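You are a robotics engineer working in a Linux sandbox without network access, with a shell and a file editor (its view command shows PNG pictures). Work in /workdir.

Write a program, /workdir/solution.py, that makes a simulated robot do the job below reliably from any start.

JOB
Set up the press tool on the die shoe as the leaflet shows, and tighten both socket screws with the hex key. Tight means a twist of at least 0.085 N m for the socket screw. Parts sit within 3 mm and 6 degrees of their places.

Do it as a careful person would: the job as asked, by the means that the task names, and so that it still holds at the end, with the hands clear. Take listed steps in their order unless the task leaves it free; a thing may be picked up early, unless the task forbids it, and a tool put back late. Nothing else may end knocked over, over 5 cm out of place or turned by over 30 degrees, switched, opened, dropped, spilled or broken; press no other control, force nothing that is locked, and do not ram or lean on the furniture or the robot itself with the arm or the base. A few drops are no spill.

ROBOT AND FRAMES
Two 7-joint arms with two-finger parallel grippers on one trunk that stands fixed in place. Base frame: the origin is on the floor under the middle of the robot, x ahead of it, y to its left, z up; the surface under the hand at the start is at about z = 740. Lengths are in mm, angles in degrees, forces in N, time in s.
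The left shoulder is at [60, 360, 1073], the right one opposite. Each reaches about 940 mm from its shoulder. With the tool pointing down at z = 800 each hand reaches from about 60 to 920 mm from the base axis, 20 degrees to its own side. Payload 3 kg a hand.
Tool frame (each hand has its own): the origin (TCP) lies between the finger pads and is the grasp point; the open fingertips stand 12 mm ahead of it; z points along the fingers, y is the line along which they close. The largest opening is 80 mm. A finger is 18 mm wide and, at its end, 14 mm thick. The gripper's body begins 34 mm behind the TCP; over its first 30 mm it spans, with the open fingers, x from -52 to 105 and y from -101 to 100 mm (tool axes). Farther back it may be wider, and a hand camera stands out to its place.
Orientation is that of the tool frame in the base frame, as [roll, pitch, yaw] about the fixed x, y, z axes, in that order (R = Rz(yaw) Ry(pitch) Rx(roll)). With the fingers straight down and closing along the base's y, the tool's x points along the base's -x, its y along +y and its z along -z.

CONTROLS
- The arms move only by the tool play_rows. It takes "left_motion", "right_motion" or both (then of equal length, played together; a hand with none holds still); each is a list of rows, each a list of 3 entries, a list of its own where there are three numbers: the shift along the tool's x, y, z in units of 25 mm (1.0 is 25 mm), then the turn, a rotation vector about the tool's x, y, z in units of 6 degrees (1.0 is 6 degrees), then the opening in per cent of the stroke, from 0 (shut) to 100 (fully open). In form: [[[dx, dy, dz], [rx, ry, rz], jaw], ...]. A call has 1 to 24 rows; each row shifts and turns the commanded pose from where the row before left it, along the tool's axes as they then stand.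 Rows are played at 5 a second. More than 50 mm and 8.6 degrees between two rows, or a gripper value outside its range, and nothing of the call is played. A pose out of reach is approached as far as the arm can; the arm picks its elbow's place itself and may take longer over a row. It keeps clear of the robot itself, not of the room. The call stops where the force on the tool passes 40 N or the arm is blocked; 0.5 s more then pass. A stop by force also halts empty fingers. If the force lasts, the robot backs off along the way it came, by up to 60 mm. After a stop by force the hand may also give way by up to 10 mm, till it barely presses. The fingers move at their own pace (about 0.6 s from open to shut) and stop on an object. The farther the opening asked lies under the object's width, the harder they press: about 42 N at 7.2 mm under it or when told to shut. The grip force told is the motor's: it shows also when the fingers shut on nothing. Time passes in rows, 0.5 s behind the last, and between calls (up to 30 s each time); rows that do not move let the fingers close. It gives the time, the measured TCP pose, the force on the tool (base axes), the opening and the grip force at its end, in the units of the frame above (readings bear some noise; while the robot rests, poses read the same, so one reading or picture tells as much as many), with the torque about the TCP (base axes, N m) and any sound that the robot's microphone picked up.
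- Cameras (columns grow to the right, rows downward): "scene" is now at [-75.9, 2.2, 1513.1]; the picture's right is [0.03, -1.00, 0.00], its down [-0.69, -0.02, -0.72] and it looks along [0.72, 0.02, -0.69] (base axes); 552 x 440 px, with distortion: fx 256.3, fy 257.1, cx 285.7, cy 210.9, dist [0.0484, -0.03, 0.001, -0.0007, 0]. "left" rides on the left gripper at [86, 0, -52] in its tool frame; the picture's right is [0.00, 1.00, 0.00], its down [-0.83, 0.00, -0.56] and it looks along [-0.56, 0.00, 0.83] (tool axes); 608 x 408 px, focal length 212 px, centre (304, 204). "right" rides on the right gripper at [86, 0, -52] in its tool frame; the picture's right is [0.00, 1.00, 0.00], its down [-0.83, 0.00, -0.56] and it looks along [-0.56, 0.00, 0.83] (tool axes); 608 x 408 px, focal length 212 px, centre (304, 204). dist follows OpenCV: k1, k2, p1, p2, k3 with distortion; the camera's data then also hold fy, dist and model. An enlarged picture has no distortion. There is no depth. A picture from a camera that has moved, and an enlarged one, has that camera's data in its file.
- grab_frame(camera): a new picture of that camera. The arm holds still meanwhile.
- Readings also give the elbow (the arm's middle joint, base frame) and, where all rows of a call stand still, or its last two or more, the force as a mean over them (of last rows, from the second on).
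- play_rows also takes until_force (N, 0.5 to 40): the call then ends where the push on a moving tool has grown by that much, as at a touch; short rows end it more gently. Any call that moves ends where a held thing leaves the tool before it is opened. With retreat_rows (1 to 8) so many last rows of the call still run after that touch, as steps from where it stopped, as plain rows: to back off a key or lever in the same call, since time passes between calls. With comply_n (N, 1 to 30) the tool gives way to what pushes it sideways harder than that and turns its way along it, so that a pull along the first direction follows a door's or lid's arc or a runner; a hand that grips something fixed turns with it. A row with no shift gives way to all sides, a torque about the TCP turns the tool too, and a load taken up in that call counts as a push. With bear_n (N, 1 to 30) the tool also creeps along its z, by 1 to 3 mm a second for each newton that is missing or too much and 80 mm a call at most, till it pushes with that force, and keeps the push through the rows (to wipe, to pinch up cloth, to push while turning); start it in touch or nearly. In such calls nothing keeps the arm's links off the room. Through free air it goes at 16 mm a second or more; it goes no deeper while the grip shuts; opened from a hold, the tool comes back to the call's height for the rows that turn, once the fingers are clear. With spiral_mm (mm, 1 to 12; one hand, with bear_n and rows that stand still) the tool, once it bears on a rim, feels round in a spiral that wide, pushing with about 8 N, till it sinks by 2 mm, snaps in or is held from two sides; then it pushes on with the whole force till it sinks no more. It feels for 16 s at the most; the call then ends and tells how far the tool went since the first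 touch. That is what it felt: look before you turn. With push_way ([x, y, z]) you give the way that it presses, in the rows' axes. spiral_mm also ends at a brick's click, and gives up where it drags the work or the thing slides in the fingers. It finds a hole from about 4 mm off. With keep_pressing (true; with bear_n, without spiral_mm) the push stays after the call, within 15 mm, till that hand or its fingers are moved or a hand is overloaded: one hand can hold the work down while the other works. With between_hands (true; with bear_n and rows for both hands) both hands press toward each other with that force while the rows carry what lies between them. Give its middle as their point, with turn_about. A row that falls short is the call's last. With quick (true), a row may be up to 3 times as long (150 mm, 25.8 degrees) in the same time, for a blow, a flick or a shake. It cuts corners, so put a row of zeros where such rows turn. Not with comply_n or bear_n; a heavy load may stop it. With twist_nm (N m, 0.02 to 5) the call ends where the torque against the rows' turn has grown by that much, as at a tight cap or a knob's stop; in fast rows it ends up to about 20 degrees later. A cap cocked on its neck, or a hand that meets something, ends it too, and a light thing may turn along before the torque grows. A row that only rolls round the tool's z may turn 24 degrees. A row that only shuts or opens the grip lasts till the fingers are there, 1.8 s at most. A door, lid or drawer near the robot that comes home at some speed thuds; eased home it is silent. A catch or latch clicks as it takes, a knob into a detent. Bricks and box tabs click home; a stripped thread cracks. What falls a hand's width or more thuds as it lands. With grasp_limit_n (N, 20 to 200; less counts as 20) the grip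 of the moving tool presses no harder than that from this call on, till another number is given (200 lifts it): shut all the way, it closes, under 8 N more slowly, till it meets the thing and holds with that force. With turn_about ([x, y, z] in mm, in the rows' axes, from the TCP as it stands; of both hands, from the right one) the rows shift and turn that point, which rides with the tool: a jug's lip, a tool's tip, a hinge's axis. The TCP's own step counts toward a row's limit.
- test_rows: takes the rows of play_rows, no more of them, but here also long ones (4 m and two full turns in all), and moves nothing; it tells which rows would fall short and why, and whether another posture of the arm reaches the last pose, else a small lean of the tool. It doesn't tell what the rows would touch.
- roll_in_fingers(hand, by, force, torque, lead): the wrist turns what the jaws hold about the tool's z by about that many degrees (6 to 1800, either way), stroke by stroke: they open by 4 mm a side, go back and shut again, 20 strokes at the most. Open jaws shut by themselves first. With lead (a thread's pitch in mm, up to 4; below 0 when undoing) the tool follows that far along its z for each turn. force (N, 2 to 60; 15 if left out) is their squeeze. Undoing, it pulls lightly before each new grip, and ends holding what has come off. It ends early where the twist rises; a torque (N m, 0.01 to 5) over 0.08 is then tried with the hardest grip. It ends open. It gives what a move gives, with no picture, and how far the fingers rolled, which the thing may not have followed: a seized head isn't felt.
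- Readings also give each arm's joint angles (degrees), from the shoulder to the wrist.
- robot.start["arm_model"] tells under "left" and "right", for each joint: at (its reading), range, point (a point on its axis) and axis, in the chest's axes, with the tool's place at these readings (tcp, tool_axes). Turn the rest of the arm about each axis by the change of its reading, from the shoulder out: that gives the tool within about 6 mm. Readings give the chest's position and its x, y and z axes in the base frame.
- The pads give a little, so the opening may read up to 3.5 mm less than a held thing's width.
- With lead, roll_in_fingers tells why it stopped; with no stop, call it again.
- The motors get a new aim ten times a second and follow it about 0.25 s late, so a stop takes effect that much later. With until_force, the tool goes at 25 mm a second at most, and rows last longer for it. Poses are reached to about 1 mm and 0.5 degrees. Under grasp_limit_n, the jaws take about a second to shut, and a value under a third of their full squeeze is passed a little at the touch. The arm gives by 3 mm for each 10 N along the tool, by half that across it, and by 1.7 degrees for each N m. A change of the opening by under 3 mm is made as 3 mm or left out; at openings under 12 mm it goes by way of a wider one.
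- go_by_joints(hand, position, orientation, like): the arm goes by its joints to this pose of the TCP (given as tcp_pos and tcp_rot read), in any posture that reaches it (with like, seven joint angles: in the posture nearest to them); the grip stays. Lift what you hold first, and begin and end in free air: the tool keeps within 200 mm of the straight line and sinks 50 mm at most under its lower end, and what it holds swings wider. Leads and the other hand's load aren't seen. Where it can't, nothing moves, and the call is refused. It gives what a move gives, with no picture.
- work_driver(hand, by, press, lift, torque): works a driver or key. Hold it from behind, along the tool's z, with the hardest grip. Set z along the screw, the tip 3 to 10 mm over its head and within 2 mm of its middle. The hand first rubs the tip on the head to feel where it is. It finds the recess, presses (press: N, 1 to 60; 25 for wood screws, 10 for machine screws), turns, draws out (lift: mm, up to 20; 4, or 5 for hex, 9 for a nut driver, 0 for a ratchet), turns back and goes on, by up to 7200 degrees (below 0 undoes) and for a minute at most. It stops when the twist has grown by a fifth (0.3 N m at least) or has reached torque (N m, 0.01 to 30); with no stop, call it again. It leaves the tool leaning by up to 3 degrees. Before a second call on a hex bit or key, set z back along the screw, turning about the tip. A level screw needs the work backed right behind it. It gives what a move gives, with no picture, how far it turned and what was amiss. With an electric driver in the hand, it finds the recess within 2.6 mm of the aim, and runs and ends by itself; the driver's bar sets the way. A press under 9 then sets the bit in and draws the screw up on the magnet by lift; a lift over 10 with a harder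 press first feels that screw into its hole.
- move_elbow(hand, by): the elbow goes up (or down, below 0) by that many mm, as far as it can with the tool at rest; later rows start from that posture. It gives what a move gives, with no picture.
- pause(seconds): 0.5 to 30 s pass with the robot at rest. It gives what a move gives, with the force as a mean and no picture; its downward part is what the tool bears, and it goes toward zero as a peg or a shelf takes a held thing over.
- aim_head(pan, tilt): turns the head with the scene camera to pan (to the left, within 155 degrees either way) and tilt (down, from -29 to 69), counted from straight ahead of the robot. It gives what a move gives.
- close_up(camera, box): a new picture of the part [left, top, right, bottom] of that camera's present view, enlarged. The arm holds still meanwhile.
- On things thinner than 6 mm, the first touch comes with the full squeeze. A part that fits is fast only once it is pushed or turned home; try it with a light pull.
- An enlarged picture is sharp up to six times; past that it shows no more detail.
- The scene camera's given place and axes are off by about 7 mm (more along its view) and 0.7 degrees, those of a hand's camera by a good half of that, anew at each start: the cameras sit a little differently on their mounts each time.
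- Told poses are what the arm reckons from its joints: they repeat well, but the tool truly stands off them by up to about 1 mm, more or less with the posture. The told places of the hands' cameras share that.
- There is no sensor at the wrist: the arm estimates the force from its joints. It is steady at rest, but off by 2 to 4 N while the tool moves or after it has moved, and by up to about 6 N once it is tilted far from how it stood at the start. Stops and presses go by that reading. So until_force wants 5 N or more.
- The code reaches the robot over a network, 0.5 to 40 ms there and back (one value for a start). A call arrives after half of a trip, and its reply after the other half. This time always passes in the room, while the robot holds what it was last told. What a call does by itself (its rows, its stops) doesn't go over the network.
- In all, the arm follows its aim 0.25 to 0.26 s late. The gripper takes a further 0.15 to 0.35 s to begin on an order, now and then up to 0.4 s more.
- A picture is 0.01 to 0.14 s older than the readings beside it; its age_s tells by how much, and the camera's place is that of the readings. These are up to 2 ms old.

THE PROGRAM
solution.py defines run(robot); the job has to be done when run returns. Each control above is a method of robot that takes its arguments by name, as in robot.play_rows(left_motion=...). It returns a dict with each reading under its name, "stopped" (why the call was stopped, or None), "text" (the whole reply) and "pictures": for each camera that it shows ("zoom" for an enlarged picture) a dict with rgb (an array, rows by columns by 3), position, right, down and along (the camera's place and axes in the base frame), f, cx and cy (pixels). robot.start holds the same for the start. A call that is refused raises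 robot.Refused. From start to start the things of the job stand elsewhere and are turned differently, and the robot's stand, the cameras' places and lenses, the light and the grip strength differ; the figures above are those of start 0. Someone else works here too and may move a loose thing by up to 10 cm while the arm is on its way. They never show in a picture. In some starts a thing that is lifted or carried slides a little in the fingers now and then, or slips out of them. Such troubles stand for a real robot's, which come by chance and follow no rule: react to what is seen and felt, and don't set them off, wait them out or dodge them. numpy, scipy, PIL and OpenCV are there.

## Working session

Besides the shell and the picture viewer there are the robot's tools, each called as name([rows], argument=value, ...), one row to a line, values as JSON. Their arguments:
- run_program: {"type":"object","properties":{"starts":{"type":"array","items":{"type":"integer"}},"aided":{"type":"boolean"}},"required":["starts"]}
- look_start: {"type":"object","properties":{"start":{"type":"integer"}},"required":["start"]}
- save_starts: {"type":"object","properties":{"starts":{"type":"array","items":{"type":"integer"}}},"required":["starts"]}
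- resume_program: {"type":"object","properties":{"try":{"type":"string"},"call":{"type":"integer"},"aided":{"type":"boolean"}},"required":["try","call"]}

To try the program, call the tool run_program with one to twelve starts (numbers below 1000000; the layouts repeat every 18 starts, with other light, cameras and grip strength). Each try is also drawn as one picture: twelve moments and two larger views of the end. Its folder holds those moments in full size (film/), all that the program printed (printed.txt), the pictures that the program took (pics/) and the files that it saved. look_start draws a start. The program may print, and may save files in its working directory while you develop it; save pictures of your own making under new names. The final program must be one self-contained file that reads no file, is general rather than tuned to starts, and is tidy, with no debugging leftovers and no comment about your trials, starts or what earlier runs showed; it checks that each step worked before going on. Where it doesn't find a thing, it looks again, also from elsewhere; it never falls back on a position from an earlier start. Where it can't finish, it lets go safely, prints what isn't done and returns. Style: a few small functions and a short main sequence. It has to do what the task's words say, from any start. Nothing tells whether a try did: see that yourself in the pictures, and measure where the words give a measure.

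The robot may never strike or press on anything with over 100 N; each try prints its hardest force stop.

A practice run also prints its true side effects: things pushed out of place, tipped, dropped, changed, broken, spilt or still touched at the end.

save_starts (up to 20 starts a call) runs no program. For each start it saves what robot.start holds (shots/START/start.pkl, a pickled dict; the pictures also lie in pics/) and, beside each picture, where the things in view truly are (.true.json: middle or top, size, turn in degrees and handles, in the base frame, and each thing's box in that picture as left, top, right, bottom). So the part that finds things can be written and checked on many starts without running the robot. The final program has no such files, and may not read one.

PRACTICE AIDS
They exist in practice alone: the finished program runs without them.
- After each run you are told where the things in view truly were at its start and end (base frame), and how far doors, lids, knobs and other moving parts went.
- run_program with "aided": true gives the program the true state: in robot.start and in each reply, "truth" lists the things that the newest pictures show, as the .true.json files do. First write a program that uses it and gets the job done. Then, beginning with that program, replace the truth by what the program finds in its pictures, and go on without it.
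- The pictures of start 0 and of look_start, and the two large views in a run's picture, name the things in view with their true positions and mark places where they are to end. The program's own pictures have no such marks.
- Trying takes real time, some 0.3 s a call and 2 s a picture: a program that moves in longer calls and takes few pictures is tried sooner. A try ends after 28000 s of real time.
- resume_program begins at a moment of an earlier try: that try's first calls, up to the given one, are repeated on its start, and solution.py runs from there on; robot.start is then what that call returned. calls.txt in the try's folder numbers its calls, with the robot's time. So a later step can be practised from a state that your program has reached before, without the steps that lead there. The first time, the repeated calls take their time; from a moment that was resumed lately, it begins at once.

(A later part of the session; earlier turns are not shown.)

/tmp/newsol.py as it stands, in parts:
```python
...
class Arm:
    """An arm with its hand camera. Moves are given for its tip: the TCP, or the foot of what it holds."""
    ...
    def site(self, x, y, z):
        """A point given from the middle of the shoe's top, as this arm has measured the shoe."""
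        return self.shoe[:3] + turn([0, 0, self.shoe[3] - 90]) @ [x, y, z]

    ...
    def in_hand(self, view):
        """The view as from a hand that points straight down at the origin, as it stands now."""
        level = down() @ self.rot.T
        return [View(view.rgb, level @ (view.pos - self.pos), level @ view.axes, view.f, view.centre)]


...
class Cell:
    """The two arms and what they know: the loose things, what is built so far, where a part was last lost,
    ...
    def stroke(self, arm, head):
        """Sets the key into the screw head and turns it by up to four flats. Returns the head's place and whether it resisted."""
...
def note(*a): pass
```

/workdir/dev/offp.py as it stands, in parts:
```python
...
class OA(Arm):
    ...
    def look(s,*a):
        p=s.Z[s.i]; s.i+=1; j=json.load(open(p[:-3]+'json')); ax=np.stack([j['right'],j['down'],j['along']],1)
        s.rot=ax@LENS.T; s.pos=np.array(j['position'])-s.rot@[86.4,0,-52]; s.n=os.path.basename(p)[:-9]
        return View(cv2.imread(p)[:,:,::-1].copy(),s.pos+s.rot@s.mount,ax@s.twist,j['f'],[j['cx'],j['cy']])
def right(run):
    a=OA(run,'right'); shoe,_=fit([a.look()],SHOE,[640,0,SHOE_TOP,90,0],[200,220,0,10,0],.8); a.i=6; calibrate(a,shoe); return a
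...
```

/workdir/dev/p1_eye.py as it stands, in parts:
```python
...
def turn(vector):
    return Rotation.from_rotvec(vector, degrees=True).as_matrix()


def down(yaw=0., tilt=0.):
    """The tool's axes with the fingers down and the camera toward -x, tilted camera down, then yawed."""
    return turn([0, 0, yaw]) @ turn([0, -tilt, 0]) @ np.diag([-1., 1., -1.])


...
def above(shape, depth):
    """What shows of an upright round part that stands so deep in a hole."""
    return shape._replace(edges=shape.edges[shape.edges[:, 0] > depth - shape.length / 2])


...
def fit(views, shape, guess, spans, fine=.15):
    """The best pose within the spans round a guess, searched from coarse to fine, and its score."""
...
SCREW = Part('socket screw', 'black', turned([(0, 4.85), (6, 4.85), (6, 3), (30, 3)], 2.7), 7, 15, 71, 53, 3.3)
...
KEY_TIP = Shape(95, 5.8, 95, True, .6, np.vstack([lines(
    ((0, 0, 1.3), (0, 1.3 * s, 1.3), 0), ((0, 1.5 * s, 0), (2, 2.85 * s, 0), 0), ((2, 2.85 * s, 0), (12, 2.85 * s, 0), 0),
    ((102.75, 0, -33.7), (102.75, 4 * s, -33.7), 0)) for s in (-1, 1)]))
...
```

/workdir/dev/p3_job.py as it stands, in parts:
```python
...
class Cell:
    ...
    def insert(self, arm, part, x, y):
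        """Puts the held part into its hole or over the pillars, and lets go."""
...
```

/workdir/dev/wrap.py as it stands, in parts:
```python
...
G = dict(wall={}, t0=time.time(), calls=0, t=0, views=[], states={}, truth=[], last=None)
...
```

View /tmp/m.png

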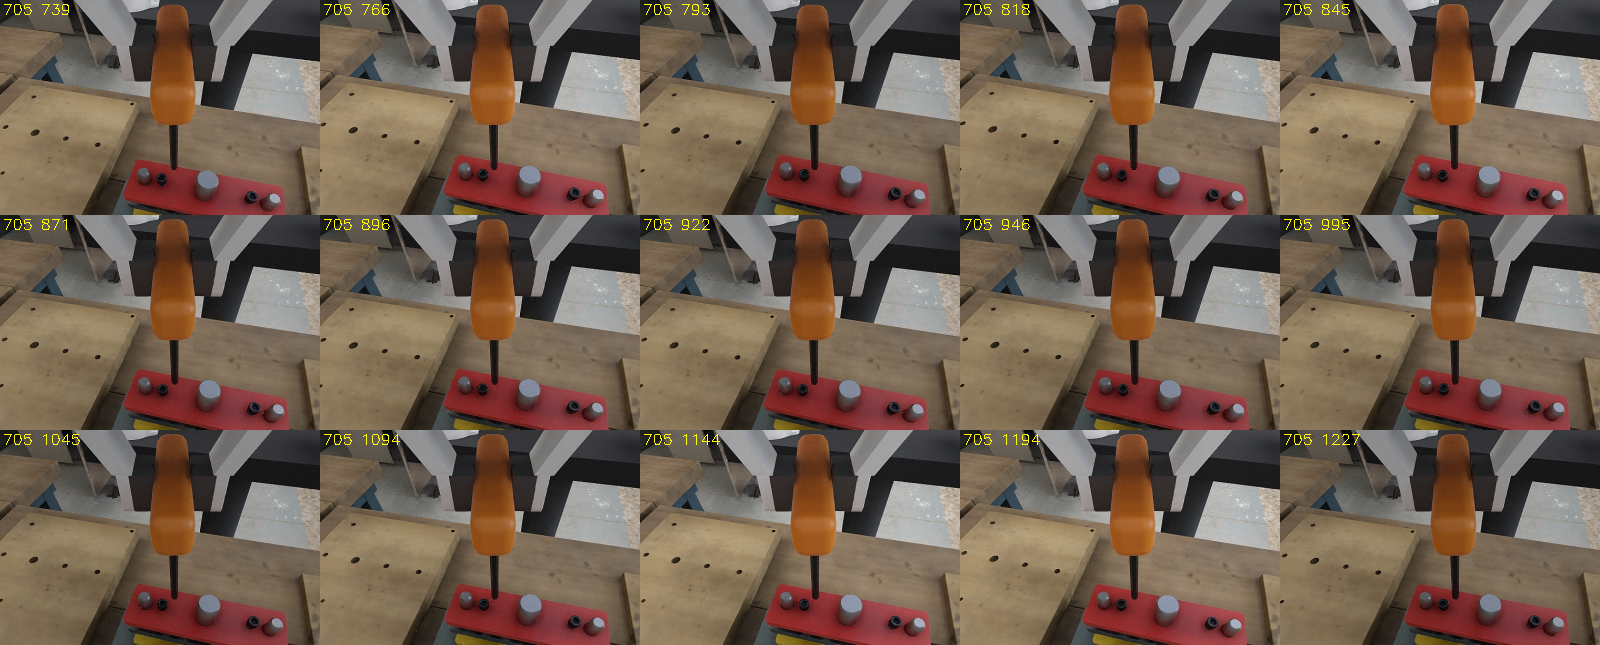

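```bash
cd /workdir; cat dev/mk.sh dev/offp.py dev/t26.py; cat dev/lg.py | head -60; sed -n 1,110p dev/p3_job.py; ls runs/064_start705/pics | grep png | sort -n | head -30 | tr '\n' ' '; cat runs/064_start705/pics/739_zoom.json
```

```text
#!/bin/bash
# mk.sh [test snippet]: builds the logging version
cd /workdir; cat dev/p1_eye.py dev/p2_arm.py dev/p3_job.py dev/wrap.py $1 > solution.py; python3 -c "import solution"
import sys,json,os,cv2,numpy as np; sys.path.insert(0,'/workdir/dev'); sys.path.insert(0,'/workdir/dev/bak/c14')
from pm import zooms
import solution as S
from solution import *
np.set_printoptions(precision=1,suppress=True)
LENS=np.array([[0., 1., 0.], [-.8266, 0., -.5628], [-.5628, 0., .8266]]).T
class OA(Arm):
    def __init__(s,run,side):
        s.Z=zooms(run); s.i=0; s.side=side; s.sign=1 if side=='left' else -1; s.mount,s.twist=np.array([86.4,0,-52]),np.eye(3); s.tip=np.zeros(3)
    def move(s,*a,**k): pass
    def look(s,*a):
        p=s.Z[s.i]; s.i+=1; j=json.load(open(p[:-3]+'json')); ax=np.stack([j['right'],j['down'],j['along']],1)
        s.rot=ax@LENS.T; s.pos=np.array(j['position'])-s.rot@[86.4,0,-52]; s.n=os.path.basename(p)[:-9]
        return View(cv2.imread(p)[:,:,::-1].copy(),s.pos+s.rot@s.mount,ax@s.twist,j['f'],[j['cx'],j['cy']])
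def right(run):
    a=OA(run,'right'); shoe,_=fit([a.look()],SHOE,[640,0,SHOE_TOP,90,0],[200,220,0,10,0],.8); a.i=6; calibrate(a,shoe); return a
if __name__=='__main__':
    a=right(sys.argv[1]); print(a.mount,a.shoe); a.i=int(sys.argv[2]); a.tip=np.array([0,0,95.])
    while a.i<int(sys.argv[3]):
        v=a.look(); p,m=fit(a.in_hand(v),KEY_TIP,np.r_[down()@a.tip,0,90],[14,2,5,0,0]); p2,m2=fit(a.in_hand(v),KEY_TIP,np.r_[0,0,-95,0,90],[25,2,20,0,0])
        if m>.5: a.tip=down()@p[:3]*[0,1,1]
        H=[fit([v],above(SCREW.shape,24.5),np.r_[a.site(0,y,65),0,90],[.5,.5,6,0,0]) for y in (41,-41)]
        print(a.n,'tcp z %.1f'%(a.pos[2]-768),'tip',down()@p[:3],'%.2f'%m,'free',down()@p2[:3],'%.2f'%m2,'tip world',a.pos+a.rot@down()@p2[:3]-a.site(0,0,0))
# harness: one forced 'stick', askew branch on resisted strokes, drops on the way back
import zlib
D = dict(n=None, cap=10**9, stick=False, strokes=0, resisted=False)
_play, _survey, _stroke, _tip, _back = Arm.play, Cell.survey, Cell.stroke, Cell.find_tip, Cell.put_back
def play(s, rows, **o):
    if G['calls'] > D['cap']: D['cap'] = 10**9; raise Failure('HARNESS cap')
    if D['stick'] and o.get('until_force') == 9: _play(s, [(-UP, 0 * UP)]); return False
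    if s.held and D['n'] is not None and not o and len(rows) > 15:
        k, D['n'] = D['n'], None
        rows = [[list(np.divide(a, 25)), list(np.divide(b, 6)), 0 if i < k else 38] for i, (a, b) in enumerate(rows[:k + 3])]
        s.read(s.robot.play_rows(**{s.side + '_motion': rows})); print('DROP', (s.point - s.shoe[:3]).round())
        s.held, s.tip = 0., np.zeros(3); raise Trouble('HARNESS drop')
    return _play(s, rows, **o)
def survey(c, centre, fallen=None):
    n = len(G['views']); r = _survey(c, centre, fallen)
    if fallen: note('TRUTH', {(*t['centre'], t['yaw'], t['tilt']) for v in G['views'][n:] for t in v['truth'] if 'key' in t['name'] or t['name'] == fallen.name})
    return r
def stroke(c, arm, head):
    D['strokes'] += 1; D['stick'] = D['strokes'] == D['at']
    try: r = _stroke(c, arm, head)
    finally: D['stick'] = False
    D['resisted'] |= bool(r[1]); return r
def tip(c, arm):
    v = _tip(c, arm)
    if D['resisted'] and not c.tight and abs(arm.tip[0]) <= 1: arm.tip[0] = 1.1 * np.sign(arm.tip[0] + .001)
    return v
def back(c, arm, home, yaw):
    heads = [t.top for t in c.built if t.part is SCREW]; print('TIGHT', D['strokes'])
    for k in range(3):
        snap(c); print('== drop', k, G['calls'], flush=True); D['cap'] = G['calls'] + 110
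        try:
            if k:
                c.take_key(arm, heads); c.carry(arm, heads[1], 140); arm.travel(heads[k % 2] + 13 * UP, 140, SHOE_TOP + 105)
            D['n'] = int(D['rng'].integers(1, 16))
            c.carry(arm, home, yaw)
        except Trouble as t: c.let_go()
        D['n'] = None
        for _ in range(6):
            try:
                if not arm.held: c.take_key(arm, heads)
                _back(c, arm, home, yaw); break
            except Trouble as t:
                print(' T', t)
                if not arm.held: c.let_go()
        else: raise Failure('no key')
        print('OK', k, flush=True)
        c.things, c.lost, c.mirages = [Thing(HANDLE, np.r_[home[:2], 839, yaw, 0], 1.)], None, []
Arm.play, Cell.survey, Cell.stroke, Cell.find_tip, Cell.put_back = play, survey, stroke, tip, back
def job(robot):
    c = Cell(robot); c.find_shoe(); D['rng'] = np.random.default_rng(zlib.crc32(c.right.shoe.tobytes())); D['at'] = int(D['rng'].integers(3, 18))
    try:
        for step in PLAN: c.install(*step)
        c.tighten()
    except (Failure, Trouble) as e: print('FAILED', G['calls'], e); D['cap'] = 10**9; snap(c); c.let_go()
import sys; sys.path.insert(0,'/workdir/dev')
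from core import *
def log(run):
    L=pickle.load(open(f'/workdir/runs/{run}/log.pkl','rb')); out=[]
    for d in L:
        if 'rgb' in d:
            v=View(cv2.imdecode(d['rgb'],1),d['pos'],d['axes'],d['f'],d['centre']); v.__dict__.update({k:x for k,x in d.items() if k not in ('rgb',)}); out.append(v)
    return out,{k:x for d in L if 'rgb' not in d for k,x in d.items()}
def sheet(views,cols=4,w=int(__import__("os").environ.get("W",300)),out='/tmp/m.png'):
    ims=[]
    for i,v in views:
        im=cv2.rotate(v.rgb[:,:,::-1],cv2.ROTATE_180); s=w/max(im.shape[:2]); im=cv2.resize(im,None,fx=s,fy=s,interpolation=cv2.INTER_AREA)
        cv2.putText(im,'%d %s'%(i,v.tag),(2,12),0,.42,(0,255,255),1); ims.append(im)
    h=max(i.shape[0] for i in ims); M=np.zeros((h*((len(ims)+cols-1)//cols),w*cols,3),np.uint8)
    for k,im in enumerate(ims): M[k//cols*h:k//cols*h+im.shape[0],k%cols*w:k%cols*w+im.shape[1]]=im
    cv2.imwrite(out,M)
if __name__=='__main__':
    V,_=log(sys.argv[1])
    if len(sys.argv)==2: print(' | '.join('%d %s'%(i,v.tag) for i,v in enumerate(V)))
    else: sheet([(int(i),V[int(i)]) for i in sys.argv[2:]])


# ---- The job

class Thing(namedtuple('Thing', 'part pose score')):
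    """A part as it was last seen."""

    @property
    def upright(self):
        return self.pose[4] == 90

    @property
    def lying(self):
        return self.part is FALLEN_KEY or self.part.shape.round and not self.upright

    @property
    def top(self):
        return self.pose[:3] + UP * (self.part.shape.width if self.lying else self.part.shape.height) / 2

    @property
    def blocks(self):
        length, width = self.part.shape[:2]
        shank = [(*self.top + 25 * UP, 0, 22, 22)] if self.part is SHANK_PLATE else []
        return [(*self.top, self.pose[3], width if self.upright else length, width)] + shank

    @property
    def neck(self):
        """How far from its middle toward its foot a lying part is taken, so that its top stays free for the other hand."""
        return 42 if self.part is FALLEN_KEY else max(0, self.part.hold + 11 - self.part.shape.length / 2)


def standing(part, top):
    """The pose of a round part that stands with its top at the point."""
    return np.r_[top - UP * part.shape.height / 2, 0, 90]


def headings(arm, part):
    """The yaws from which the hand looks at a part's guide. At the last one it puts the part in, clear of the leaflet."""
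    turns = [45, 0] if part is PIN else [0] if part is SHANK_PLATE else [0, 90] if part.hole else [90]
    return arm.shoe[3] - 90 - arm.sign * np.array(turns)


class Cell:
    """The two arms and what they know: the loose things, what is built so far, where a part was last lost,
    the mirages (seen things that the fingers did not get) and the holes emptied by the present step."""

    def __init__(self, robot):
        self.left, self.right = self.arms = Arm(robot, 'left'), Arm(robot, 'right')
        self.busy, self.lost, self.first_views, self.tight = self.right, None, {}, False
        self.things, self.built, self.mirages, self.emptied = [], [], [], []

    def other(self, arm):
        return self.left if arm is self.right else self.right

    def park(self, arm):
        home = np.array([560., 480. * arm.sign, 1030.])
        if np.linalg.norm(arm.pos - home) > 20:
            arm.travel(home, -45 * arm.sign, CLEAR + 60)

    def use(self, arm):
        """Makes room for this arm."""
        self.busy = arm
        self.park(self.other(arm))
        arm.unwind()
        return arm

    def ground(self, things=(), fixed=FIXED):
        blocks = [(*self.busy.site(x, y, 0)[:2], top, self.busy.shoe[3], *size) for x, y, top, *size in fixed]
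        return Ground(sum((thing.blocks for thing in [*self.built, *things] if thing.score > SURE and not thing.lying), blocks))

    def obstacles(self):
        return self.ground(self.things, FIXED + LEAFLET)

    def find_shoe(self):
        for x, y in (540, 0), (560, -200), (560, 180), (400, 0):
            self.use(self.right).travel(np.array([x, y, 1050.]), 0)
            shoe, match = fit([self.right.look()], SHOE, [x + 100, y, SHOE_TOP, 90, 0], [200, 220, 0, 10, 0], .8)
            note('shoe', shoe, match)
            if match > SURE:
                break
        else:
            raise Failure('the die shoe is not in sight')
        for arm in self.arms:
            self.use(arm).travel(shoe[:3] + [-20, 0, 200], 0)
            calibrate(arm, shoe)
        for y in 240, 0, -235:
            self.first_views[self.right.shoe[1] + y] = self.survey(self.right.site(-38, y, 0))

    def buried(self, thing):
        """Whether a lying part would reach into the shoe or a board, whose edges can look like one."""
        across = turn([0, 0, thing.pose[3]])[:, 1] * min(3.5, thing.part.shape.width / 2 - 2.5)
        beside = self.ground().at(thing.pose[:3] + np.array([across, -across])).max()
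        return thing.lying and beside > thing.top[2] and abs(thing.pose[4]) < 15

    def remember(self, things):
        """Notes the things that show best, unless another one is there, or a plate's hole, or the leaflet."""
        for thing in sorted(things, key=lambda thing: -thing.score):
            x, y = thing.pose[:2] - self.right.shoe[:2]
            if x > 115 - 25 * (y > -135) or thing.upright and thing.top[2] < self.ground(self.things).at(thing.pose) + 4:
                continue
            others = self.things + self.built + [t for t in self.mirages[:-1] if t.upright == thing.upright]
            if all(np.linalg.norm((t.pose - thing.pose)[:2 if thing.upright else 3]) > 10 for t in others):
                self.things.append(thing)

    def fallen(self, views, part, ground, area):
        """Where the part may have come to rest: aslant in a hole, or where the first pictures showed no such thing."""
        found = [hit for pitch in {0, 90 * part.shape.round}
                 for hit in search(views, part.tints, part.shape, ground, area, pitch, 0)]
        found = [(pose, match) for pose, match in found if match > .12 + fit_lying(
            self.first_views[min(self.first_views, key=lambda y: abs(y - pose[1]))], part.shape, pose, [1, 1, 2, 1, 2], .4)[1]]
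000_left.png 000_right.png 000_scene.png 004_zoom.png 009_zoom.png 011_zoom.png 014_zoom.png 016_zoom.png 018_zoom.png 027_zoom.png 029_zoom.png 032_zoom.png 034_zoom.png 036_zoom.png 043_zoom.png 045_zoom.png 048_zoom.png 050_zoom.png 054_zoom.png 057_zoom.png 059_zoom.png 062_zoom.png 067_zoom.png 070_zoom.png 072_zoom.png 075_zoom.png 078_zoom.png 081_zoom.png 089_zoom.png 092_zoom.png {"position": [821.2, -40.1, 1019.4], "right": [0.2288, -0.9735, 0.0017], "down": [-0.805, -0.1883, 0.5626], "along": [-0.5473, -0.13, -0.8268], "f": 381.3, "cx": 279.7, "cy": 100.7, "age_s": 0.129}
```

```bash
cd /workdir; cat dev/wrap.py; grep -n "SOCKET\|KEY_TIP\|^SCREW\|^HANDLE\|^SHANK_PLATE" dev/p1_eye.py; grep -n "def seated" -A22 dev/p3_job.py; cat > /tmp/o5.py <<'E'
import sys; sys.path.insert(0,'/workdir/dev')
from offp import *
a=right('064_start705'); np.set_printoptions(precision=4); print(repr(a.mount),repr(a.shoe),repr(Rotation.from_matrix(a.twist).as_rotvec(degrees=True))); np.set_printoptions(precision=1)
N=len(a.Z); a.i=N-61; a.tip=np.array([0,0,95.])
k=0
while a.i<N:
    v=a.look(); k+=1
    if k>8 and k%6: continue
    p,m=fit(a.in_hand(v),KEY_TIP,np.r_[down()@a.tip*[1,0,1],0,90],[14,1,5,0,0])
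    if m>.5: a.tip=down()@p[:3]
    H=[fit([v],above(SCREW.shape,24.5),np.r_[a.site(0,y,66),0,90],[.3,.3,6,0,0]) for y in (41,-41)]
    print(a.n,'tcp',a.pos-a.site(0,0,0),'tip',down()@p[:3],'%.2f'%m,'tipw',a.pos+a.rot@a.tip-a.site(0,0,0),[(round(h[2],1),round(mm,2)) for h,mm in H])
E
timeout 500 python3 /tmp/o5.py
```

```text
# ==== dev wrapper
import pickle, contextlib, sys, time, traceback
np.set_printoptions(precision=2, suppress=True, linewidth=200)
G = dict(wall={}, t0=time.time(), calls=0, t=0, views=[], states={}, truth=[], last=None)
def note(*a): print('  ', G['calls'], *a, flush=True)
class Spy:
    def __init__(s, r): s.r = r; s.start = r.start; s.Refused = r.Refused
    def __getattr__(s, k):
        def f(**kw):
            t0 = time.time(); rep = getattr(s.r, k)(**kw); G['wall'][k] = G['wall'].get(k, 0) + time.time() - t0; G['calls'] += 1; G['t'] = rep.get('t', G['t']); G['last'] = rep
            if k == 'close_up': G['truth'] = rep.get('truth', [])
            if rep.get('stopped') and not {'until_force', 'twist_nm'} & set(kw) or 'spiral_mm' in kw: note('STOP', str(rep['stopped'])[:150], rep['text'].split('head pan')[1].split('\n', 1)[1:] if 'spiral_mm' in kw else '')
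            for side in 'left', 'right':
                q = rep.get(side + '_joint angles')
                if q and int(q[0] / 45) != G.get(side, 0): G[side] = int(q[0] / 45); note('q', side, q, rep[side + '_tcp_pos'])
            if 'out of reach' in rep.get('text', ''): note('SHORT', rep['text'].split('out of reach')[1][:150].split('\n')[0])
            return rep
        return f
_look = Arm.look
def look(s, *a):
    v = _look(s, *a); tag = sys._getframe(1).f_code.co_name
    G['views'].append(dict(rgb=cv2.imencode('.jpg', v.rgb, [1, 97, cv2.IMWRITE_JPEG_SAMPLING_FACTOR, cv2.IMWRITE_JPEG_SAMPLING_FACTOR_444])[1], pos=v.pos, axes=v.axes, f=v.f, centre=v.centre,
        tag='%d %s' % (G['calls'], tag), tp=s.pos, tR=s.rot, truth=G['truth'], tip=s.tip, side=s.side))
    if s.held and G['truth']:
        t = min(G['truth'], key=lambda t: np.linalg.norm(t['centre'] - s.pos)); note('TRUE in hand', t['name'], (s.rot.T @ (t['centre'] - s.pos)).round(1), t['tilt'], 'w', s.width)
    return v
Arm.look = look
ALL = {p.name: p for p in list(globals().values())[::-1] if isinstance(p, Part)}
def snap(c):
    G['states'][G['calls']] = dict(arms=[{k: v for k, v in a.__dict__.items() if k != 'robot'} for a in c.arms],
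        things=[(t.part.name, t.pose, t.score) for t in c.things], built=[(t.part.name, t.pose, t.score) for t in c.built])
def restore(robot, run, call, first=None):
    st = pickle.load(open('/workdir/runs/%s/log.pkl' % run, 'rb'))[-1]['states'][call]; c = Cell(robot); G['calls'] = call; G['last'] = robot.start
    for a, d in zip(c.arms, st['arms']): a.__dict__.update(d)
    c.things, c.built = ([Thing(ALL[n], p, s) for n, p, s in st[k]] for k in ('things', 'built'))
    V = [View(cv2.imdecode(d['rgb'], 1), d['pos'], d['axes'], d['f'], d['centre']) for d in pickle.load(open('/workdir/runs/%s/log.pkl' % (first or run), 'rb'))[:-1] if 'survey' in d['tag']]
    ys = (240, -235) if int((first or run)[:3]) < 44 else (240, 0, -235)
    c.first_views = {c.right.shoe[1] + y: V[4 * i:4 * i + 4] for i, y in enumerate(ys)}
    return c
def step(f):
    def g(c, *a):
        snap(c); print('==', G['calls'], 't', G['t'], a and (a[0].name, *a[1:]), flush=True); return f(c, *a)
    return g
Cell.install, Cell.tighten = step(Cell.install), step(Cell.tighten)
job = run
def run(robot):
    with open('log.txt', 'w') as f, contextlib.redirect_stdout(f):
        try: job(Spy(robot))
        except Exception: traceback.print_exc(file=f)
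        finally: print('END', G['calls'], G['t'], {k: int(v) for k, v in G['wall'].items()}, int(time.time() - G['t0'])); pickle.dump(G['views'] + [dict(states=G['states'])], open('log.pkl', 'wb'))
    print(''.join(l for l in open('log.txt') if l[0] not in ' =')[:1500], end='')
19:SOCKET = 4.6                                # how deep the key goes into a screw head
292:SCREW = Part('socket screw', 'black', turned([(0, 4.85), (6, 4.85), (6, 3), (30, 3)], 2.7), 7, 15, 71, 53, 3.3)
298:SHANK_PLATE = Part('shank plate', 'red', plate(148, 44, 7, GUIDE_HOLES + [(41, 0, 3.3), (-41, 0, 3.3)]), 9, 0, 87, 64.4, 0)
302:HANDLE = Part('hex key', 'orange gold', Shape(70, 16, 16, False, 1.4, np.vstack([lines(
310:KEY_TIP = Shape(95, 5.8, 95, True, .6, np.vstack([lines(
488:    def seated(self, arm, part, x, y):
489-        """The part once it sits at its place, or None if it isn't there. One that stands proud is pushed home or put in anew."""
490-        for allowed in 1.5, 1.5, 2.5:
491-            thing = self.placed(self.use(arm), part, x, y)
492-            if thing is None:
493-                return None
494-            slant = 0 if thing.upright else 40 * abs(axis_of(thing.pose)[2]) - .5
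495-            off = thing.top - arm.site(x, y, part.foot + part.shape.height)
496-            if np.linalg.norm(off) < allowed + 1 if part is SCREW else off[2] + slant < allowed:
497-                return thing
498-            if part in (SCREW, *PUNCHES):    # it has missed the hole in the plate below
499-                self.take(arm, thing, self.grasps(arm, thing))
500-                arm.move(arm.point - off * [1, 1, 0], step=2)
501-                self.insert(arm, part, x, y)
502-            else:
503-                self.press(arm, thing)
504-        raise Failure(f'the {part.name} does not go home')
505-
506-    def let_go(self):
507-        """Puts down whatever the hands hold and lifts them clear. Notes where to look for it."""
508-        self.lost = self.busy.pos
509-        for arm in self.other(self.busy), self.busy:
510-            with suppress(Trouble):
array([ 88.4977,   1.2162, -46.4925]) array([737.9516, -30.3768, 768.0001,  89.9566]) array([ 0.9493, -0.4632,  0.0003])
729 tcp [  78.9 -333.6  127.1] tip [ 6.7  0.6 89.5] 0.16 tipw [  79.1 -333.5   32.1] [(np.float64(828.5), np.float64(0.0)), (np.float64(828.5), np.float64(0.0))]
739 tcp [ -0.8 -29.6 199.4] tip [ 3.2 -1.  94. ] 0.64 tipw [  2.1 -28.  105.3] [(np.float64(835.8), np.float64(0.58)), (np.float64(832.7), np.float64(0.65))]
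749 tcp [  1.7 -30.7 195. ] tip [ 3.2 -1.4 94. ] 0.69 tipw [  4.4 -29.  100.9] [(np.float64(835.5), np.float64(0.61)), (np.float64(832.8), np.float64(0.66))]
759 tcp [  1.6 -31.4 195.5] tip [ 3.3 -1.4 93.8] 0.68 tipw [  4.5 -29.5 101.7] [(np.float64(835.7), np.float64(0.63)), (np.float64(832.9), np.float64(0.59))]
766 tcp [  0.9 -31.4 194.6] tip [ 3.  -1.5 94.4] 0.62 tipw [  3.5 -29.1 100.1] [(np.float64(835.5), np.float64(0.59)), (np.float64(833.0), np.float64(0.63))]
777 tcp [  1.2 -32.  194.3] tip [ 3.7 -1.4 93.2] 0.64 tipw [  4.2 -29.4 101.1] [(np.float64(835.8), np.float64(0.6)), (np.float64(833.9), np.float64(0.62))]
785 tcp [  0.5 -31.3 194.6] tip [ 3.5 -1.6 93.6] 0.64 tipw [  4.1 -29.1 101.1] [(np.float64(835.7), np.float64(0.61)), (np.float64(833.1), np.float64(0.61))]
793 tcp [  1.6 -31.2 194.6] tip [ 3.  -1.7 94.4] 0.65 tipw [  3.9 -29.2 100.2] [(np.float64(833.5), np.float64(0.59)), (np.float64(831.0), np.float64(0.63))]
826 tcp [  0.8 -30.4 195. ] tip [ 4.  -1.7 92.6] 0.70 tipw [  4.6 -27.3 102.4] [(np.float64(835.0), np.float64(0.61)), (np.float64(834.1), np.float64(0.68))]
880 tcp [  1.6 -31.7 194.4] tip [ 2.4 -1.8 94.5] 0.65 tipw [  3.5 -29.7  99.8] [(np.float64(835.0), np.float64(0.59)), (np.float64(831.7), np.float64(0.61))]
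930 tcp [  1.7 -31.2 195.5] tip [ 3.3 -1.7 93.1] 0.68 tipw [  4.4 -28.8 102.4] [(np.float64(832.5), np.float64(0.61)), (np.float64(832.7), np.float64(0.64))]
978 tcp [  1.  -31.3 194.4] tip [ 2.7 -1.7 93.9] 0.68 tipw [  3.4 -28.7 100.5] [(np.float64(835.8), np.float64(0.62)), (np.float64(832.1), np.float64(0.65))]
1028 tcp [  1.6 -31.4 194.5] tip [ 3.2 -1.7 93.2] 0.70 tipw [  3.7 -29.2 101.3] [(np.float64(835.5), np.float64(0.57)), (np.float64(832.7), np.float64(0.62))]
1078 tcp [  0.3 -32.3 194.7] tip [ 2.5 -1.8 94.4] 0.71 tipw [  2.5 -30.2 100.3] [(np.float64(832.9), np.float64(0.6)), (np.float64(832.9), np.float64(0.66))]
1128 tcp [  1.8 -32.2 195. ] tip [ 3.2 -1.7 93.3] 0.69 tipw [  4.4 -29.7 101.7] [(np.float64(834.1), np.float64(0.63)), (np.float64(832.4), np.float64(0.63))]
1177 tcp [  1.5 -31.9 194.6] tip [ 2.5 -1.8 94.2] 0.71 tipw [  3.5 -30.  100.3] [(np.float64(835.5), np.float64(0.63)), (np.float64(832.3), np.float64(0.65))]
1227 tcp [  2.1 -31.2 194.4] tip [ 4.8 -1.8 90.6] 0.69 tipw [  6.4 -28.7 103.8] [(np.float64(833.6), np.float64(0.62)), (np.float64(831.5), np.float64(0.59))]
```

```bash
cd /workdir; sed -n 296,320p dev/p1_eye.py; cat > dev/t28.py <<'E'
# resume 064_start705 @687: strokes with logging
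_play = Arm.play
def play(s, rows, **o):
    r = _play(s, rows, **o); L = G['last']
    if o: note('   play', list(o), 'tcp', s.pos - s.shoe[:3], 'tip', s.point - s.shoe[:3], 'yaw %.0f' % s.yaw, L['right_contact_force'], L['right_ft_torque'], s.width, str(L['stopped'])[:60])
    return r
Arm.play = play
_tip = Cell.find_tip
def tip(c, arm):
    v = _tip(c, arm); note('TR', [(t['name'], t['centre'], t['yaw'], t['tilt']) for t in G['truth'] if 'screw' in t['name'] or 'key' in t['name']], arm.pos, arm.rot[:, 2]); return v
Cell.find_tip = tip
def job(robot):
    c = Cell(robot); a = c.right
    a.mount, a.shoe, a.twist = np.array([88.4977, 1.2162, -46.4925]), np.array([737.9516, -30.3768, 768.0001, 89.9566]), turn([0.9493, -0.4632, 0.0003])
    c.left.shoe = a.shoe; a.jaw, a.held, a.tip, a.load = 0., a.width, np.array([0, 0, 95.]), (35, 8)
    head = a.site(0, -41, SCREW.foot + 30); print(head)
    for k in range(4):
        head, r = c.stroke(a, head); print(head, r)
E
dev/mk.sh dev/t28.py
```

```text
STRIPPER = Part('stripper plate', 'gold', plate(148, 44, 5, GUIDE_HOLES + PUNCH_HOLES), 7, 0, 87, 10, 0)
PUNCH_PLATE = Part('punch plate', 'steel', plate(148, 44, 10, GUIDE_HOLES + PUNCH_HOLES + THREADS), 12, 0, 87, 45.4, 0)
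SHANK_PLATE = Part('shank plate', 'red', plate(148, 44, 7, GUIDE_HOLES + [(41, 0, 3.3), (-41, 0, 3.3)]), 9, 0, 87, 64.4, 0)
BUTTONS = SMALL_BUTTON, LARGE_BUTTON
PUNCHES = SMALL_PUNCH, LARGE_PUNCH
PLATES = STRIPPER, PUNCH_PLATE, SHANK_PLATE
HANDLE = Part('hex key', 'orange gold', Shape(70, 16, 16, False, 1.4, np.vstack([lines(
    ((-28, 8 * s, 5.5), (28, 8 * s, 5.5), 0), ((-33.7 * s, -4, 7.75), (-33.7 * s, 4, 7.75), s),
    ((34.5 * s, -4, -7), (34.5 * s, 4, -7), s)) for s in (-1, 1)])), 17, 0, 0, 0, 3)
# The key when it lies on its side, from the middle of its handle along its shaft.
FALLEN_KEY = HANDLE._replace(shape=Shape(190, 5.8, 16, False, 1.4, np.vstack([lines(
    ((8 * s, -28, 5.5), (8 * s, 28, 5.5), 0), ((-12, 2.85 * s, 0), (-50, 2.85 * s, 0), 0),
    ((-52, 2.85 * s, 0), (-90, 2.85 * s, 0), 0)) for s in (-1, 1)]), 2))
# The held key from its tip: the end of the shaft, and the far edge of the handle, which tells how low it hangs.
KEY_TIP = Shape(95, 5.8, 95, True, .6, np.vstack([lines(
    ((0, 0, 1.3), (0, 1.3 * s, 1.3), 0), ((0, 1.5 * s, 0), (2, 2.85 * s, 0), 0), ((2, 2.85 * s, 0), (12, 2.85 * s, 0), 0),
    ((102.75, 0, -33.7), (102.75, 4 * s, -33.7), 0)) for s in (-1, 1)]))
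SHOE_HOLES = np.array([(58, 0, 6.15), (26, 0, 8.7), (0, 0, 11.2), (-26, 0, 8.7), (-58, 0, 6.15), (45, -40, 4.2), (-45, -40, 4.2)])
SHOE = plate(200, 98, 0, SHOE_HOLES, -5)
# What is fixed, as (x, y, top, length along y, width): the shoe, the two boards, the plates' rests and the shoe's bolts.
FIXED = [(5, 0, SHOE_TOP, 201, 98), (-38, -250, BOARD, 220, 294), (-38, 240, BENCH + 12, 178, 246),
         *((x, 240, BENCH + 22, 110, 26) for x in (-120, -35, 50)),
         *((x, y, SHOE_TOP + 5.5, 12, 12) for x in (-33, 43) for y in (-90, 90))]
# The room behind them in which the leaflet may stand; it leans back by 30 degrees.
LEAFLET = [(foot + 100 + .58 * height, y, BENCH + height + 5, length, 200)
```

resume_program(try="064_start705", call=687, aided=true)

```text
start 705: the program ran to its end; ended at 1241 s after 36 calls; force stops 0; side effects: die key is still touched; picture: runs/065_start705/film.png
truly, at the start (base frame, mm): large die button middle [622.0, -315.0, 778.0], turned -25.0 degrees; large punch middle [661.0, -308.0, 771.0], turned -90.0 degrees; small die button middle [728.0, -195.0, 778.0], turned -3.0 degrees; small punch middle [661.0, -198.0, 771.0], turned -90.0 degrees; small die button middle [767.0, -230.0, 778.0], turned -115.0 degrees; small punch middle [661.0, -253.0, 771.0], turned -90.0 degrees; guide pillar middle [817.0, -253.0, 800.0], turned -90.0 degrees; gauge pin middle [583.0, -363.0, 764.0], turned -90.0 degrees; die spring middle [706.0, -268.0, 781.0], turned 18.0 degrees; guide pillar middle [817.0, -308.0, 800.0], turned -90.0 degrees; gauge pin middle [661.0, -363.0, 764.0], turned -90.0 degrees; die spring middle [778.0, -290.0, 781.0], turned -177.0 degrees; stripper plate middle [703.0, 210.0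, 764.0], turned -90.0 degrees; punch plate middle [618.0, 210.0, 767.0], turned -90.0 degrees; shank plate middle [788.0, 210.0, 778.0], turned -90.0 degrees; t-handle hex key middle [817.0, -363.0, 796.0], turned 0.0 degrees
truly, at the end (base frame, mm): large die button middle [738.0, -30.0, 766.0], turned 11.0 degrees; large punch middle [738.0, -30.0, 806.0], turned -91.0 degrees; small die button middle [738.0, -4.0, 766.0], turned -101.0 degrees; small punch middle [738.0, -56.0, 806.0], turned -90.0 degrees; small die button middle [738.0, -56.0, 766.0], turned 156.0 degrees; small punch middle [739.0, -4.0, 806.0], turned -92.0 degrees; guide pillar middle [738.0, -88.0, 800.0], turned -90.0 degrees; gauge pin middle [778.0, 15.0, 773.0], turned -180.0 degrees; die spring middle [739.0, 28.0, 798.0], turned 20.0 degrees; guide pillar middle [738.0, 28.0, 800.0], turned -90.0 degrees; gauge pin middle [778.0, -75.0, 773.0], turned -180.0 degrees; die spring middle [738.0, -88.0, 798.0], turned -158.0 degrees; stripper plate middle [738.0, -30.0, 781.0], turned -90.0 degrees; punch plate middle [738.0, -30.0, 818.0], turned -91.0 degrees; shank plate middle [738.0, -30.0, 848.0], turned -91.0 degrees; socket screw middle [737.0, -71.0, 834.0], turned -106.0 degrees
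[737.92 -71.38 851.  ]
[738.41 -69.65 851.  ] False
[737.55 -69.72 851.  ] False
[737.85 -69.99 851.  ] False
[738.58 -70.53 851.  ] False
END 36 1240.6 {'play_rows': 254, 'close_up': 1} 1126
```

```bash
cd /workdir; cp dev/bak/c15/solution.py .; cut -c1-260 runs/065_start705/log.txt
```

```text
[737.92 -71.38 851.  ]
   3 TRUE in hand shank plate [  7.9 -31.  115.9] 0 w 15.5
   3 tip [ 3.25 -1.36 94.08] 0.61
   3 TR [('socket screw', [739.0, -70.0, 836.0], -90.0, 0)] [738.1 -61.6 963.7] [ 0.    0.01 -1.  ]
   3 head [0.49 1.73] 0.67
   5    play ['until_force'] tcp [ -2.95 -41.42 180.5 ] tip [ -0.2  -39.57  86.41] yaw 193 [0.8, -1.6, -0.3] [0.21, -0.12, 0.15] 15.5 stopped in row 3 (right hand): the force on the tool changed
   6    play ['bear_n', 'twist_nm'] tcp [ -2.75 -38.32 180.5 ] tip [  0.45 -40.27  86.43] yaw 125 [0.1, -3.5, 2.7] [-0.07, -0.16, -0.08] 15.5 None
   8 q right [52.7, 49.9, -43.7, 75.4, 34.8, 67.4, 59.4] [738.5, -70.0, 944.4]
   8    play ['bear_n', 'twist_nm'] tcp [  0.55 -39.62 176.4 ] tip [  0.68 -40.14  82.31] yaw -53 [2.0, -1.0, 6.7] [0.25, -0.28, 0.08] 15.5 None
   8 stroke 78.4>82.3 [ 0.22 -0.87] False 246 15.5
   10    play ['until_force'] tcp [  0.65 -39.32 193.9 ] tip [ -1.4  -40.32  99.84] yaw -47 [-1.3, 0.1, -3.2] [-0.21, -0.32, -0.19] 15.5 None
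[738.41 -69.65 851.  ] False
   11 q right [36.4, 42.2, -18.1, 74.2, 12.8, 65.9, -86.5] [736.4, -63.8, 961.4]
   13 TRUE in hand shank plate [  7.  -31.3 113.7] 0 w 15.5
   13 tip [ 2.44 -1.63 94.78] 0.67
   13 TR [('socket screw', [738.0, -70.0, 836.0], 133.0, 0)] [738.2 -60.5 961.9] [-0.   -0.01 -1.  ]
   13 head [-0.86 -0.07] 0.63
   15    play ['until_force'] tcp [  0.05 -41.72 176.6 ] tip [ -0.29 -40.24  82.52] yaw 193 [-0.5, -1.3, 0.1] [-0.04, -0.18, 0.17] 15.5 stopped in row 5 (right hand): the force on the tool changed
   16 q right [47.9, 47.4, -36.1, 75.1, 28.6, 66.2, 62.5] [738.9, -70.1, 943.8]
   16    play ['bear_n', 'twist_nm'] tcp [  0.95 -39.72 175.8 ] tip [  0.06 -39.98  81.72] yaw -53 [1.0, 0.0, 5.5] [0.09, -0.15, 0.0] 15.5 None
   16 stroke 78.4>81.7 [ 0.46 -0.64] False 246 15.5
   18    play ['until_force'] tcp [  0.75 -40.42 193.2 ] tip [ -1.32 -41.63  99.14] yaw -48 [-1.8, -2.4, -3.0] [0.18, -0.25, 0.0] 15.5 None
[737.55 -69.72 851.  ] False
   19 q right [31.2, 41.1, -10.7, 74.7, 7.4, 64.9, -83.9] [736.6, -64.6, 961.5]
   21 TRUE in hand shank plate [  6.6 -30.6 113.4] 0 w 15.5
   21 tip [ 2.49 -1.57 94.21] 0.65
   21 TR [('socket screw', [738.0, -70.0, 835.0], -107.0, 0)] [738.1 -60.8 961.5] [ 0. -0. -1.]
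   21 head [ 0.31 -0.27] 0.60
   23    play ['until_force'] tcp [  0.55 -41.42 179.4 ] tip [  0.24 -40.1   85.32] yaw 193 [-1.0, -1.3, -2.2] [0.06, -0.31, 0.05] 15.5 stopped in row 4 (right hand): the force on the tool changed
   24    play ['bear_n', 'twist_nm'] tcp [  1.05 -39.82 177.5 ] tip [  0.09 -40.54  83.42] yaw -53 [0.0, 1.2, 3.4] [-0.05, -0.08, 0.02] 15.5 None
   24 stroke 78.4>83.4 [ 0.19 -0.93] False 246 15.5
   26    play ['until_force'] tcp [  0.25 -40.72 193.5 ] tip [ -1.01 -41.86  99.43] yaw -48 [0.0, -0.7, -1.5] [-0.1, 0.06, 0.02] 15.5 None
[737.85 -69.99 851.  ] False
   29 TRUE in hand shank plate [  6.4 -31.2 114.2] 0 w 15.5
   29 tip [ 2.17 -1.44 94.37] 0.62
   29 TR [('socket screw', [738.0, -71.0, 834.0], 28.0, 0)] [738.5 -61.7 962.2] [ 0. -0. -1.]
   29 head [ 0.72 -0.54] 0.64
   31    play ['until_force'] tcp [ -0.95 -41.52 178.6 ] tip [  1.07 -39.92  84.23] yaw 193 [1.1, -2.6, -1.6] [0.13, -0.12, 0.11] 15.5 stopped in row 4 (right hand): the force on the tool changed
   32    play ['bear_n', 'twist_nm'] tcp [ -1.35 -39.12 178.9 ] tip [  0.56 -39.63  84.51] yaw 125 [-1.4, -1.9, 4.2] [0.01, -0.02, 0.11] 15.5 None
   34    play ['bear_n', 'twist_nm'] tcp [  0.45 -40.32 174.8 ] tip [ -0.01 -40.47  80.42] yaw -53 [0.3, 0.0, 3.0] [0.12, -0.36, 0.01] 15.5 None
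   34 stroke 78.4>80.4 [-0.63 -0.31] False 246 15.5
   36    play ['until_force'] tcp [  0.05 -40.22 193.9 ] tip [ -1.59 -41.3   99.54] yaw -47 [-0.6, -1.4, -0.6] [0.02, -0.24, 0.0] 15.5 None
[738.58 -70.53 851.  ] False
END 36 1240.6 {'play_rows': 254, 'close_up': 1} 1126
```

```bash
cd /workdir; grep -h "cal right" runs/060_*/log.txt | cut -c1-130; for s in 616; do grep "stroke\|binds\| tip " runs/060_start$s/log.txt | cut -c1-100 | head -50 | paste - - ; done; for r in runs/060_*; do echo $r $(grep " tip " $r/log.txt | sed -n 2p | cut -c8-60) $(grep "stroke" $r/log.txt | head -3 | awk '{print $3}') '|' $(grep "stroke" $r/log.txt | tail -2 | awk '{print $3}') $(grep -c stroke $r/log.txt); done; for r in runs/057_* runs/053_*; do echo $r $(grep " tip " $r/log.txt | sed -n 2p | cut -c8-60); done
```

```text
   30 cal right [-10.16   0.16   6.62   0.34   0.4    0.25 738.08  20.64 768.    89.89] 0.04104127499419669
   31 cal right [  4.38  -0.59 -10.59   0.26   0.22   0.17 637.07 -79.29 768.    90.6 ] 0.12293165891648432
   30 cal right [  1.22  -0.01   7.1    0.12  -0.33   0.32 688.2   20.18 768.    89.52] 0.06645523801920021
   31 cal right [ -4.77  -1.31   8.08  -0.51  -0.09   0.18 738.06  71.11 768.    89.72] 0.07632175309573873
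   31 cal right [ -2.65   1.43   4.24   0.13  -0.34  -0.2  688.22  70.56 768.    90.32] 0.11842141866785308
   30 cal right [ -2.33  -0.19   1.23   0.39  -0.5    0.44 688.01  20.1  768.    89.98] 0.08999662086338299
   30 cal right [  1.47  -0.97  -0.93  -0.19   0.4    0.03 738.29  19.96 768.    90.1 ] 0.040685792413980314
   30 cal right [  4.15  -2.44   0.15   0.22  -0.03  -0.17 738.05 -29.27 768.    90.22] 0.051690186027096116
   29 cal right [  3.1   -1.32   0.02  -0.6   -0.32   0.5  587.43 -79.99 768.    89.33] 0.07700502518689417
   31 cal right [ -0.04   0.31  -3.88   0.51   0.22  -0.17 688.62 -29.29 768.    90.16] 0.10683928110554303
   721 tip [ 1.33 -0.13 95.95] 0.67	   726 stroke 78.1>77.9 [ 0.42 -0.98] False 246 16.1
   731 tip [ 1.88  0.21 94.61] 0.68	   736 stroke 77.9>78.5 [ 1.15 -0.71] False 246 16.1
   741 tip [ 1.66 -0.22 94.92] 0.64	   746 stroke 77.9>77.6 [ 0.13 -0.98] False 245 16.1
   751 tip [ 1.83 -0.36 94.55] 0.64	   756 stroke 77.6>76.9 [-0.09 -1.29] True 235 16.1
   763 tip [ 1.96  0.01 95.42] 0.64	   768 stroke 77.7>78.0 [ 0.95 -0.78] False 245 16.1
   773 tip [ 1.11 -0.09 95.64] 0.62	   778 stroke 77.7>77.1 [ 0.41 -1.33] False 245 16.1
   783 tip [ 1.09 -0.45 95.61] 0.62	   788 stroke 77.1>76.4 [-0.33 -1.07] False 246 16.1
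   793 tip [ 1.15 -0.03 95.3 ] 0.65	   798 stroke 76.4>76.0 [ 0.1  -0.77] False 246 16.1
   803 tip [ 0.87 -0.16 95.45] 0.61	   808 stroke 76.0>75.0 [ 0.34 -1.09] False 246 16.1
   813 tip [ 1.12 -0.24 95.27] 0.66	   818 stroke 75.0>74.6 [ 0.41 -0.59] False 246 16.1
   823 tip [ 1.2  -0.48 94.98] 0.63	   828 stroke 74.6>74.0 [ 0.14 -1.26] False 245 16.1
   833 tip [ 1.31 -0.1  95.03] 0.63	   838 stroke 74.0>73.3 [ 0.17 -0.8 ] False 245 16.1
   843 tip [ 1.64 -0.4  94.88] 0.62	   848 stroke 73.3>72.5 [ 0.01 -1.15] False 246 16.1
   853 tip [ 1.19 -0.1  94.99] 0.67	   858 stroke 72.5>72.3 [ 0.74 -0.69] True 142 16.1
   864 tip [ 0.75  0.19 95.52] 0.66	   869 stroke 76.9>74.3 [1.   0.59] True 167 16.1
   876 tip [ 2.93 -0.22 93.83] 0.60	   881 stroke 72.3>72.6 [-1.33 -0.16] True 28 16.1
   883 binds [586.99 -37.59 842.57]	   886 binds [586.36 -38.   841.07]
   889 binds [587.16 -38.24 841.37]	   892 binds [588.56 -36.97 845.17]
   895 binds [587.03 -37.55 842.47]	   922 tip [ 2.23 -0.8  96.73] 0.64
   927 stroke 72.3>72.7 [-0.37  0.27] True 41 16.1	
runs/060_start600 | 0
runs/060_start604 tip [ 1.34 -0.07 94.74] 0.58 78.4>78.9 78.4>78.1 78.1>77.5 | 72.3>73.1 72.1>73.3 23
runs/060_start607 tip [ 0.57 -0.13 96.76] 0.67 78.3>81.0 78.3>78.2 78.2>77.5 | 72.7>73.7 72.7>72.8 22
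runs/060_start611 | 0
runs/060_start612 tip [ 0.32 -0.07 96.59] 0.65 78.1>78.8 78.1>78.1 78.1>77.8 | 72.9>73.3 73.6>73.2 25
runs/060_start613 tip [ 2.19 0.01 96.32] 0.63 79.1>80.9 79.1>77.8 77.8>77.2 | 72.1>72.7 73.3>73.5 22
runs/060_start614 tip [ 0.09 0.02 97.87] 0.67 78.7>78.3 78.3>77.4 77.4>77.2 | 72.8>72.4 72.7>72.6 23
runs/060_start615 tip [-0.29 0.13 97.38] 0.66 78.3>78.6 78.3>77.7 77.7>76.8 | 72.9>72.9 73.2>72.9 22
runs/060_start616 tip [ 1.88 0.21 94.61] 0.68 78.1>77.9 77.9>78.5 77.9>77.6 | 72.3>72.6 72.3>72.7 17
runs/060_start617 tip [ 0.92 -0.13 96.72] 0.69 78.1>78.0 78.0>77.5 77.5>77.0 | 72.5>72.7 72.6>72.7 23
runs/057_start500
runs/057_start501
runs/057_start502
runs/057_start503 tip [ 0.08 -0.75 98.21] 0.68
runs/057_start504
runs/057_start505
runs/057_start506
runs/057_start507
runs/057_start508
runs/057_start509
runs/057_start510 tip [ 2.65 -0.14 96.41] 0.67
runs/057_start511 tip [ 0.42 1.84 96.88] 0.62
runs/053_start202 tip [ 0.98 0.08 96.4 ] 0.63
runs/053_start203
runs/053_start205 tip [ 0.61 -0.23 98.28] 0.61
runs/053_start207 tip [ 1.07 -0.21 97.32] 0.66
```

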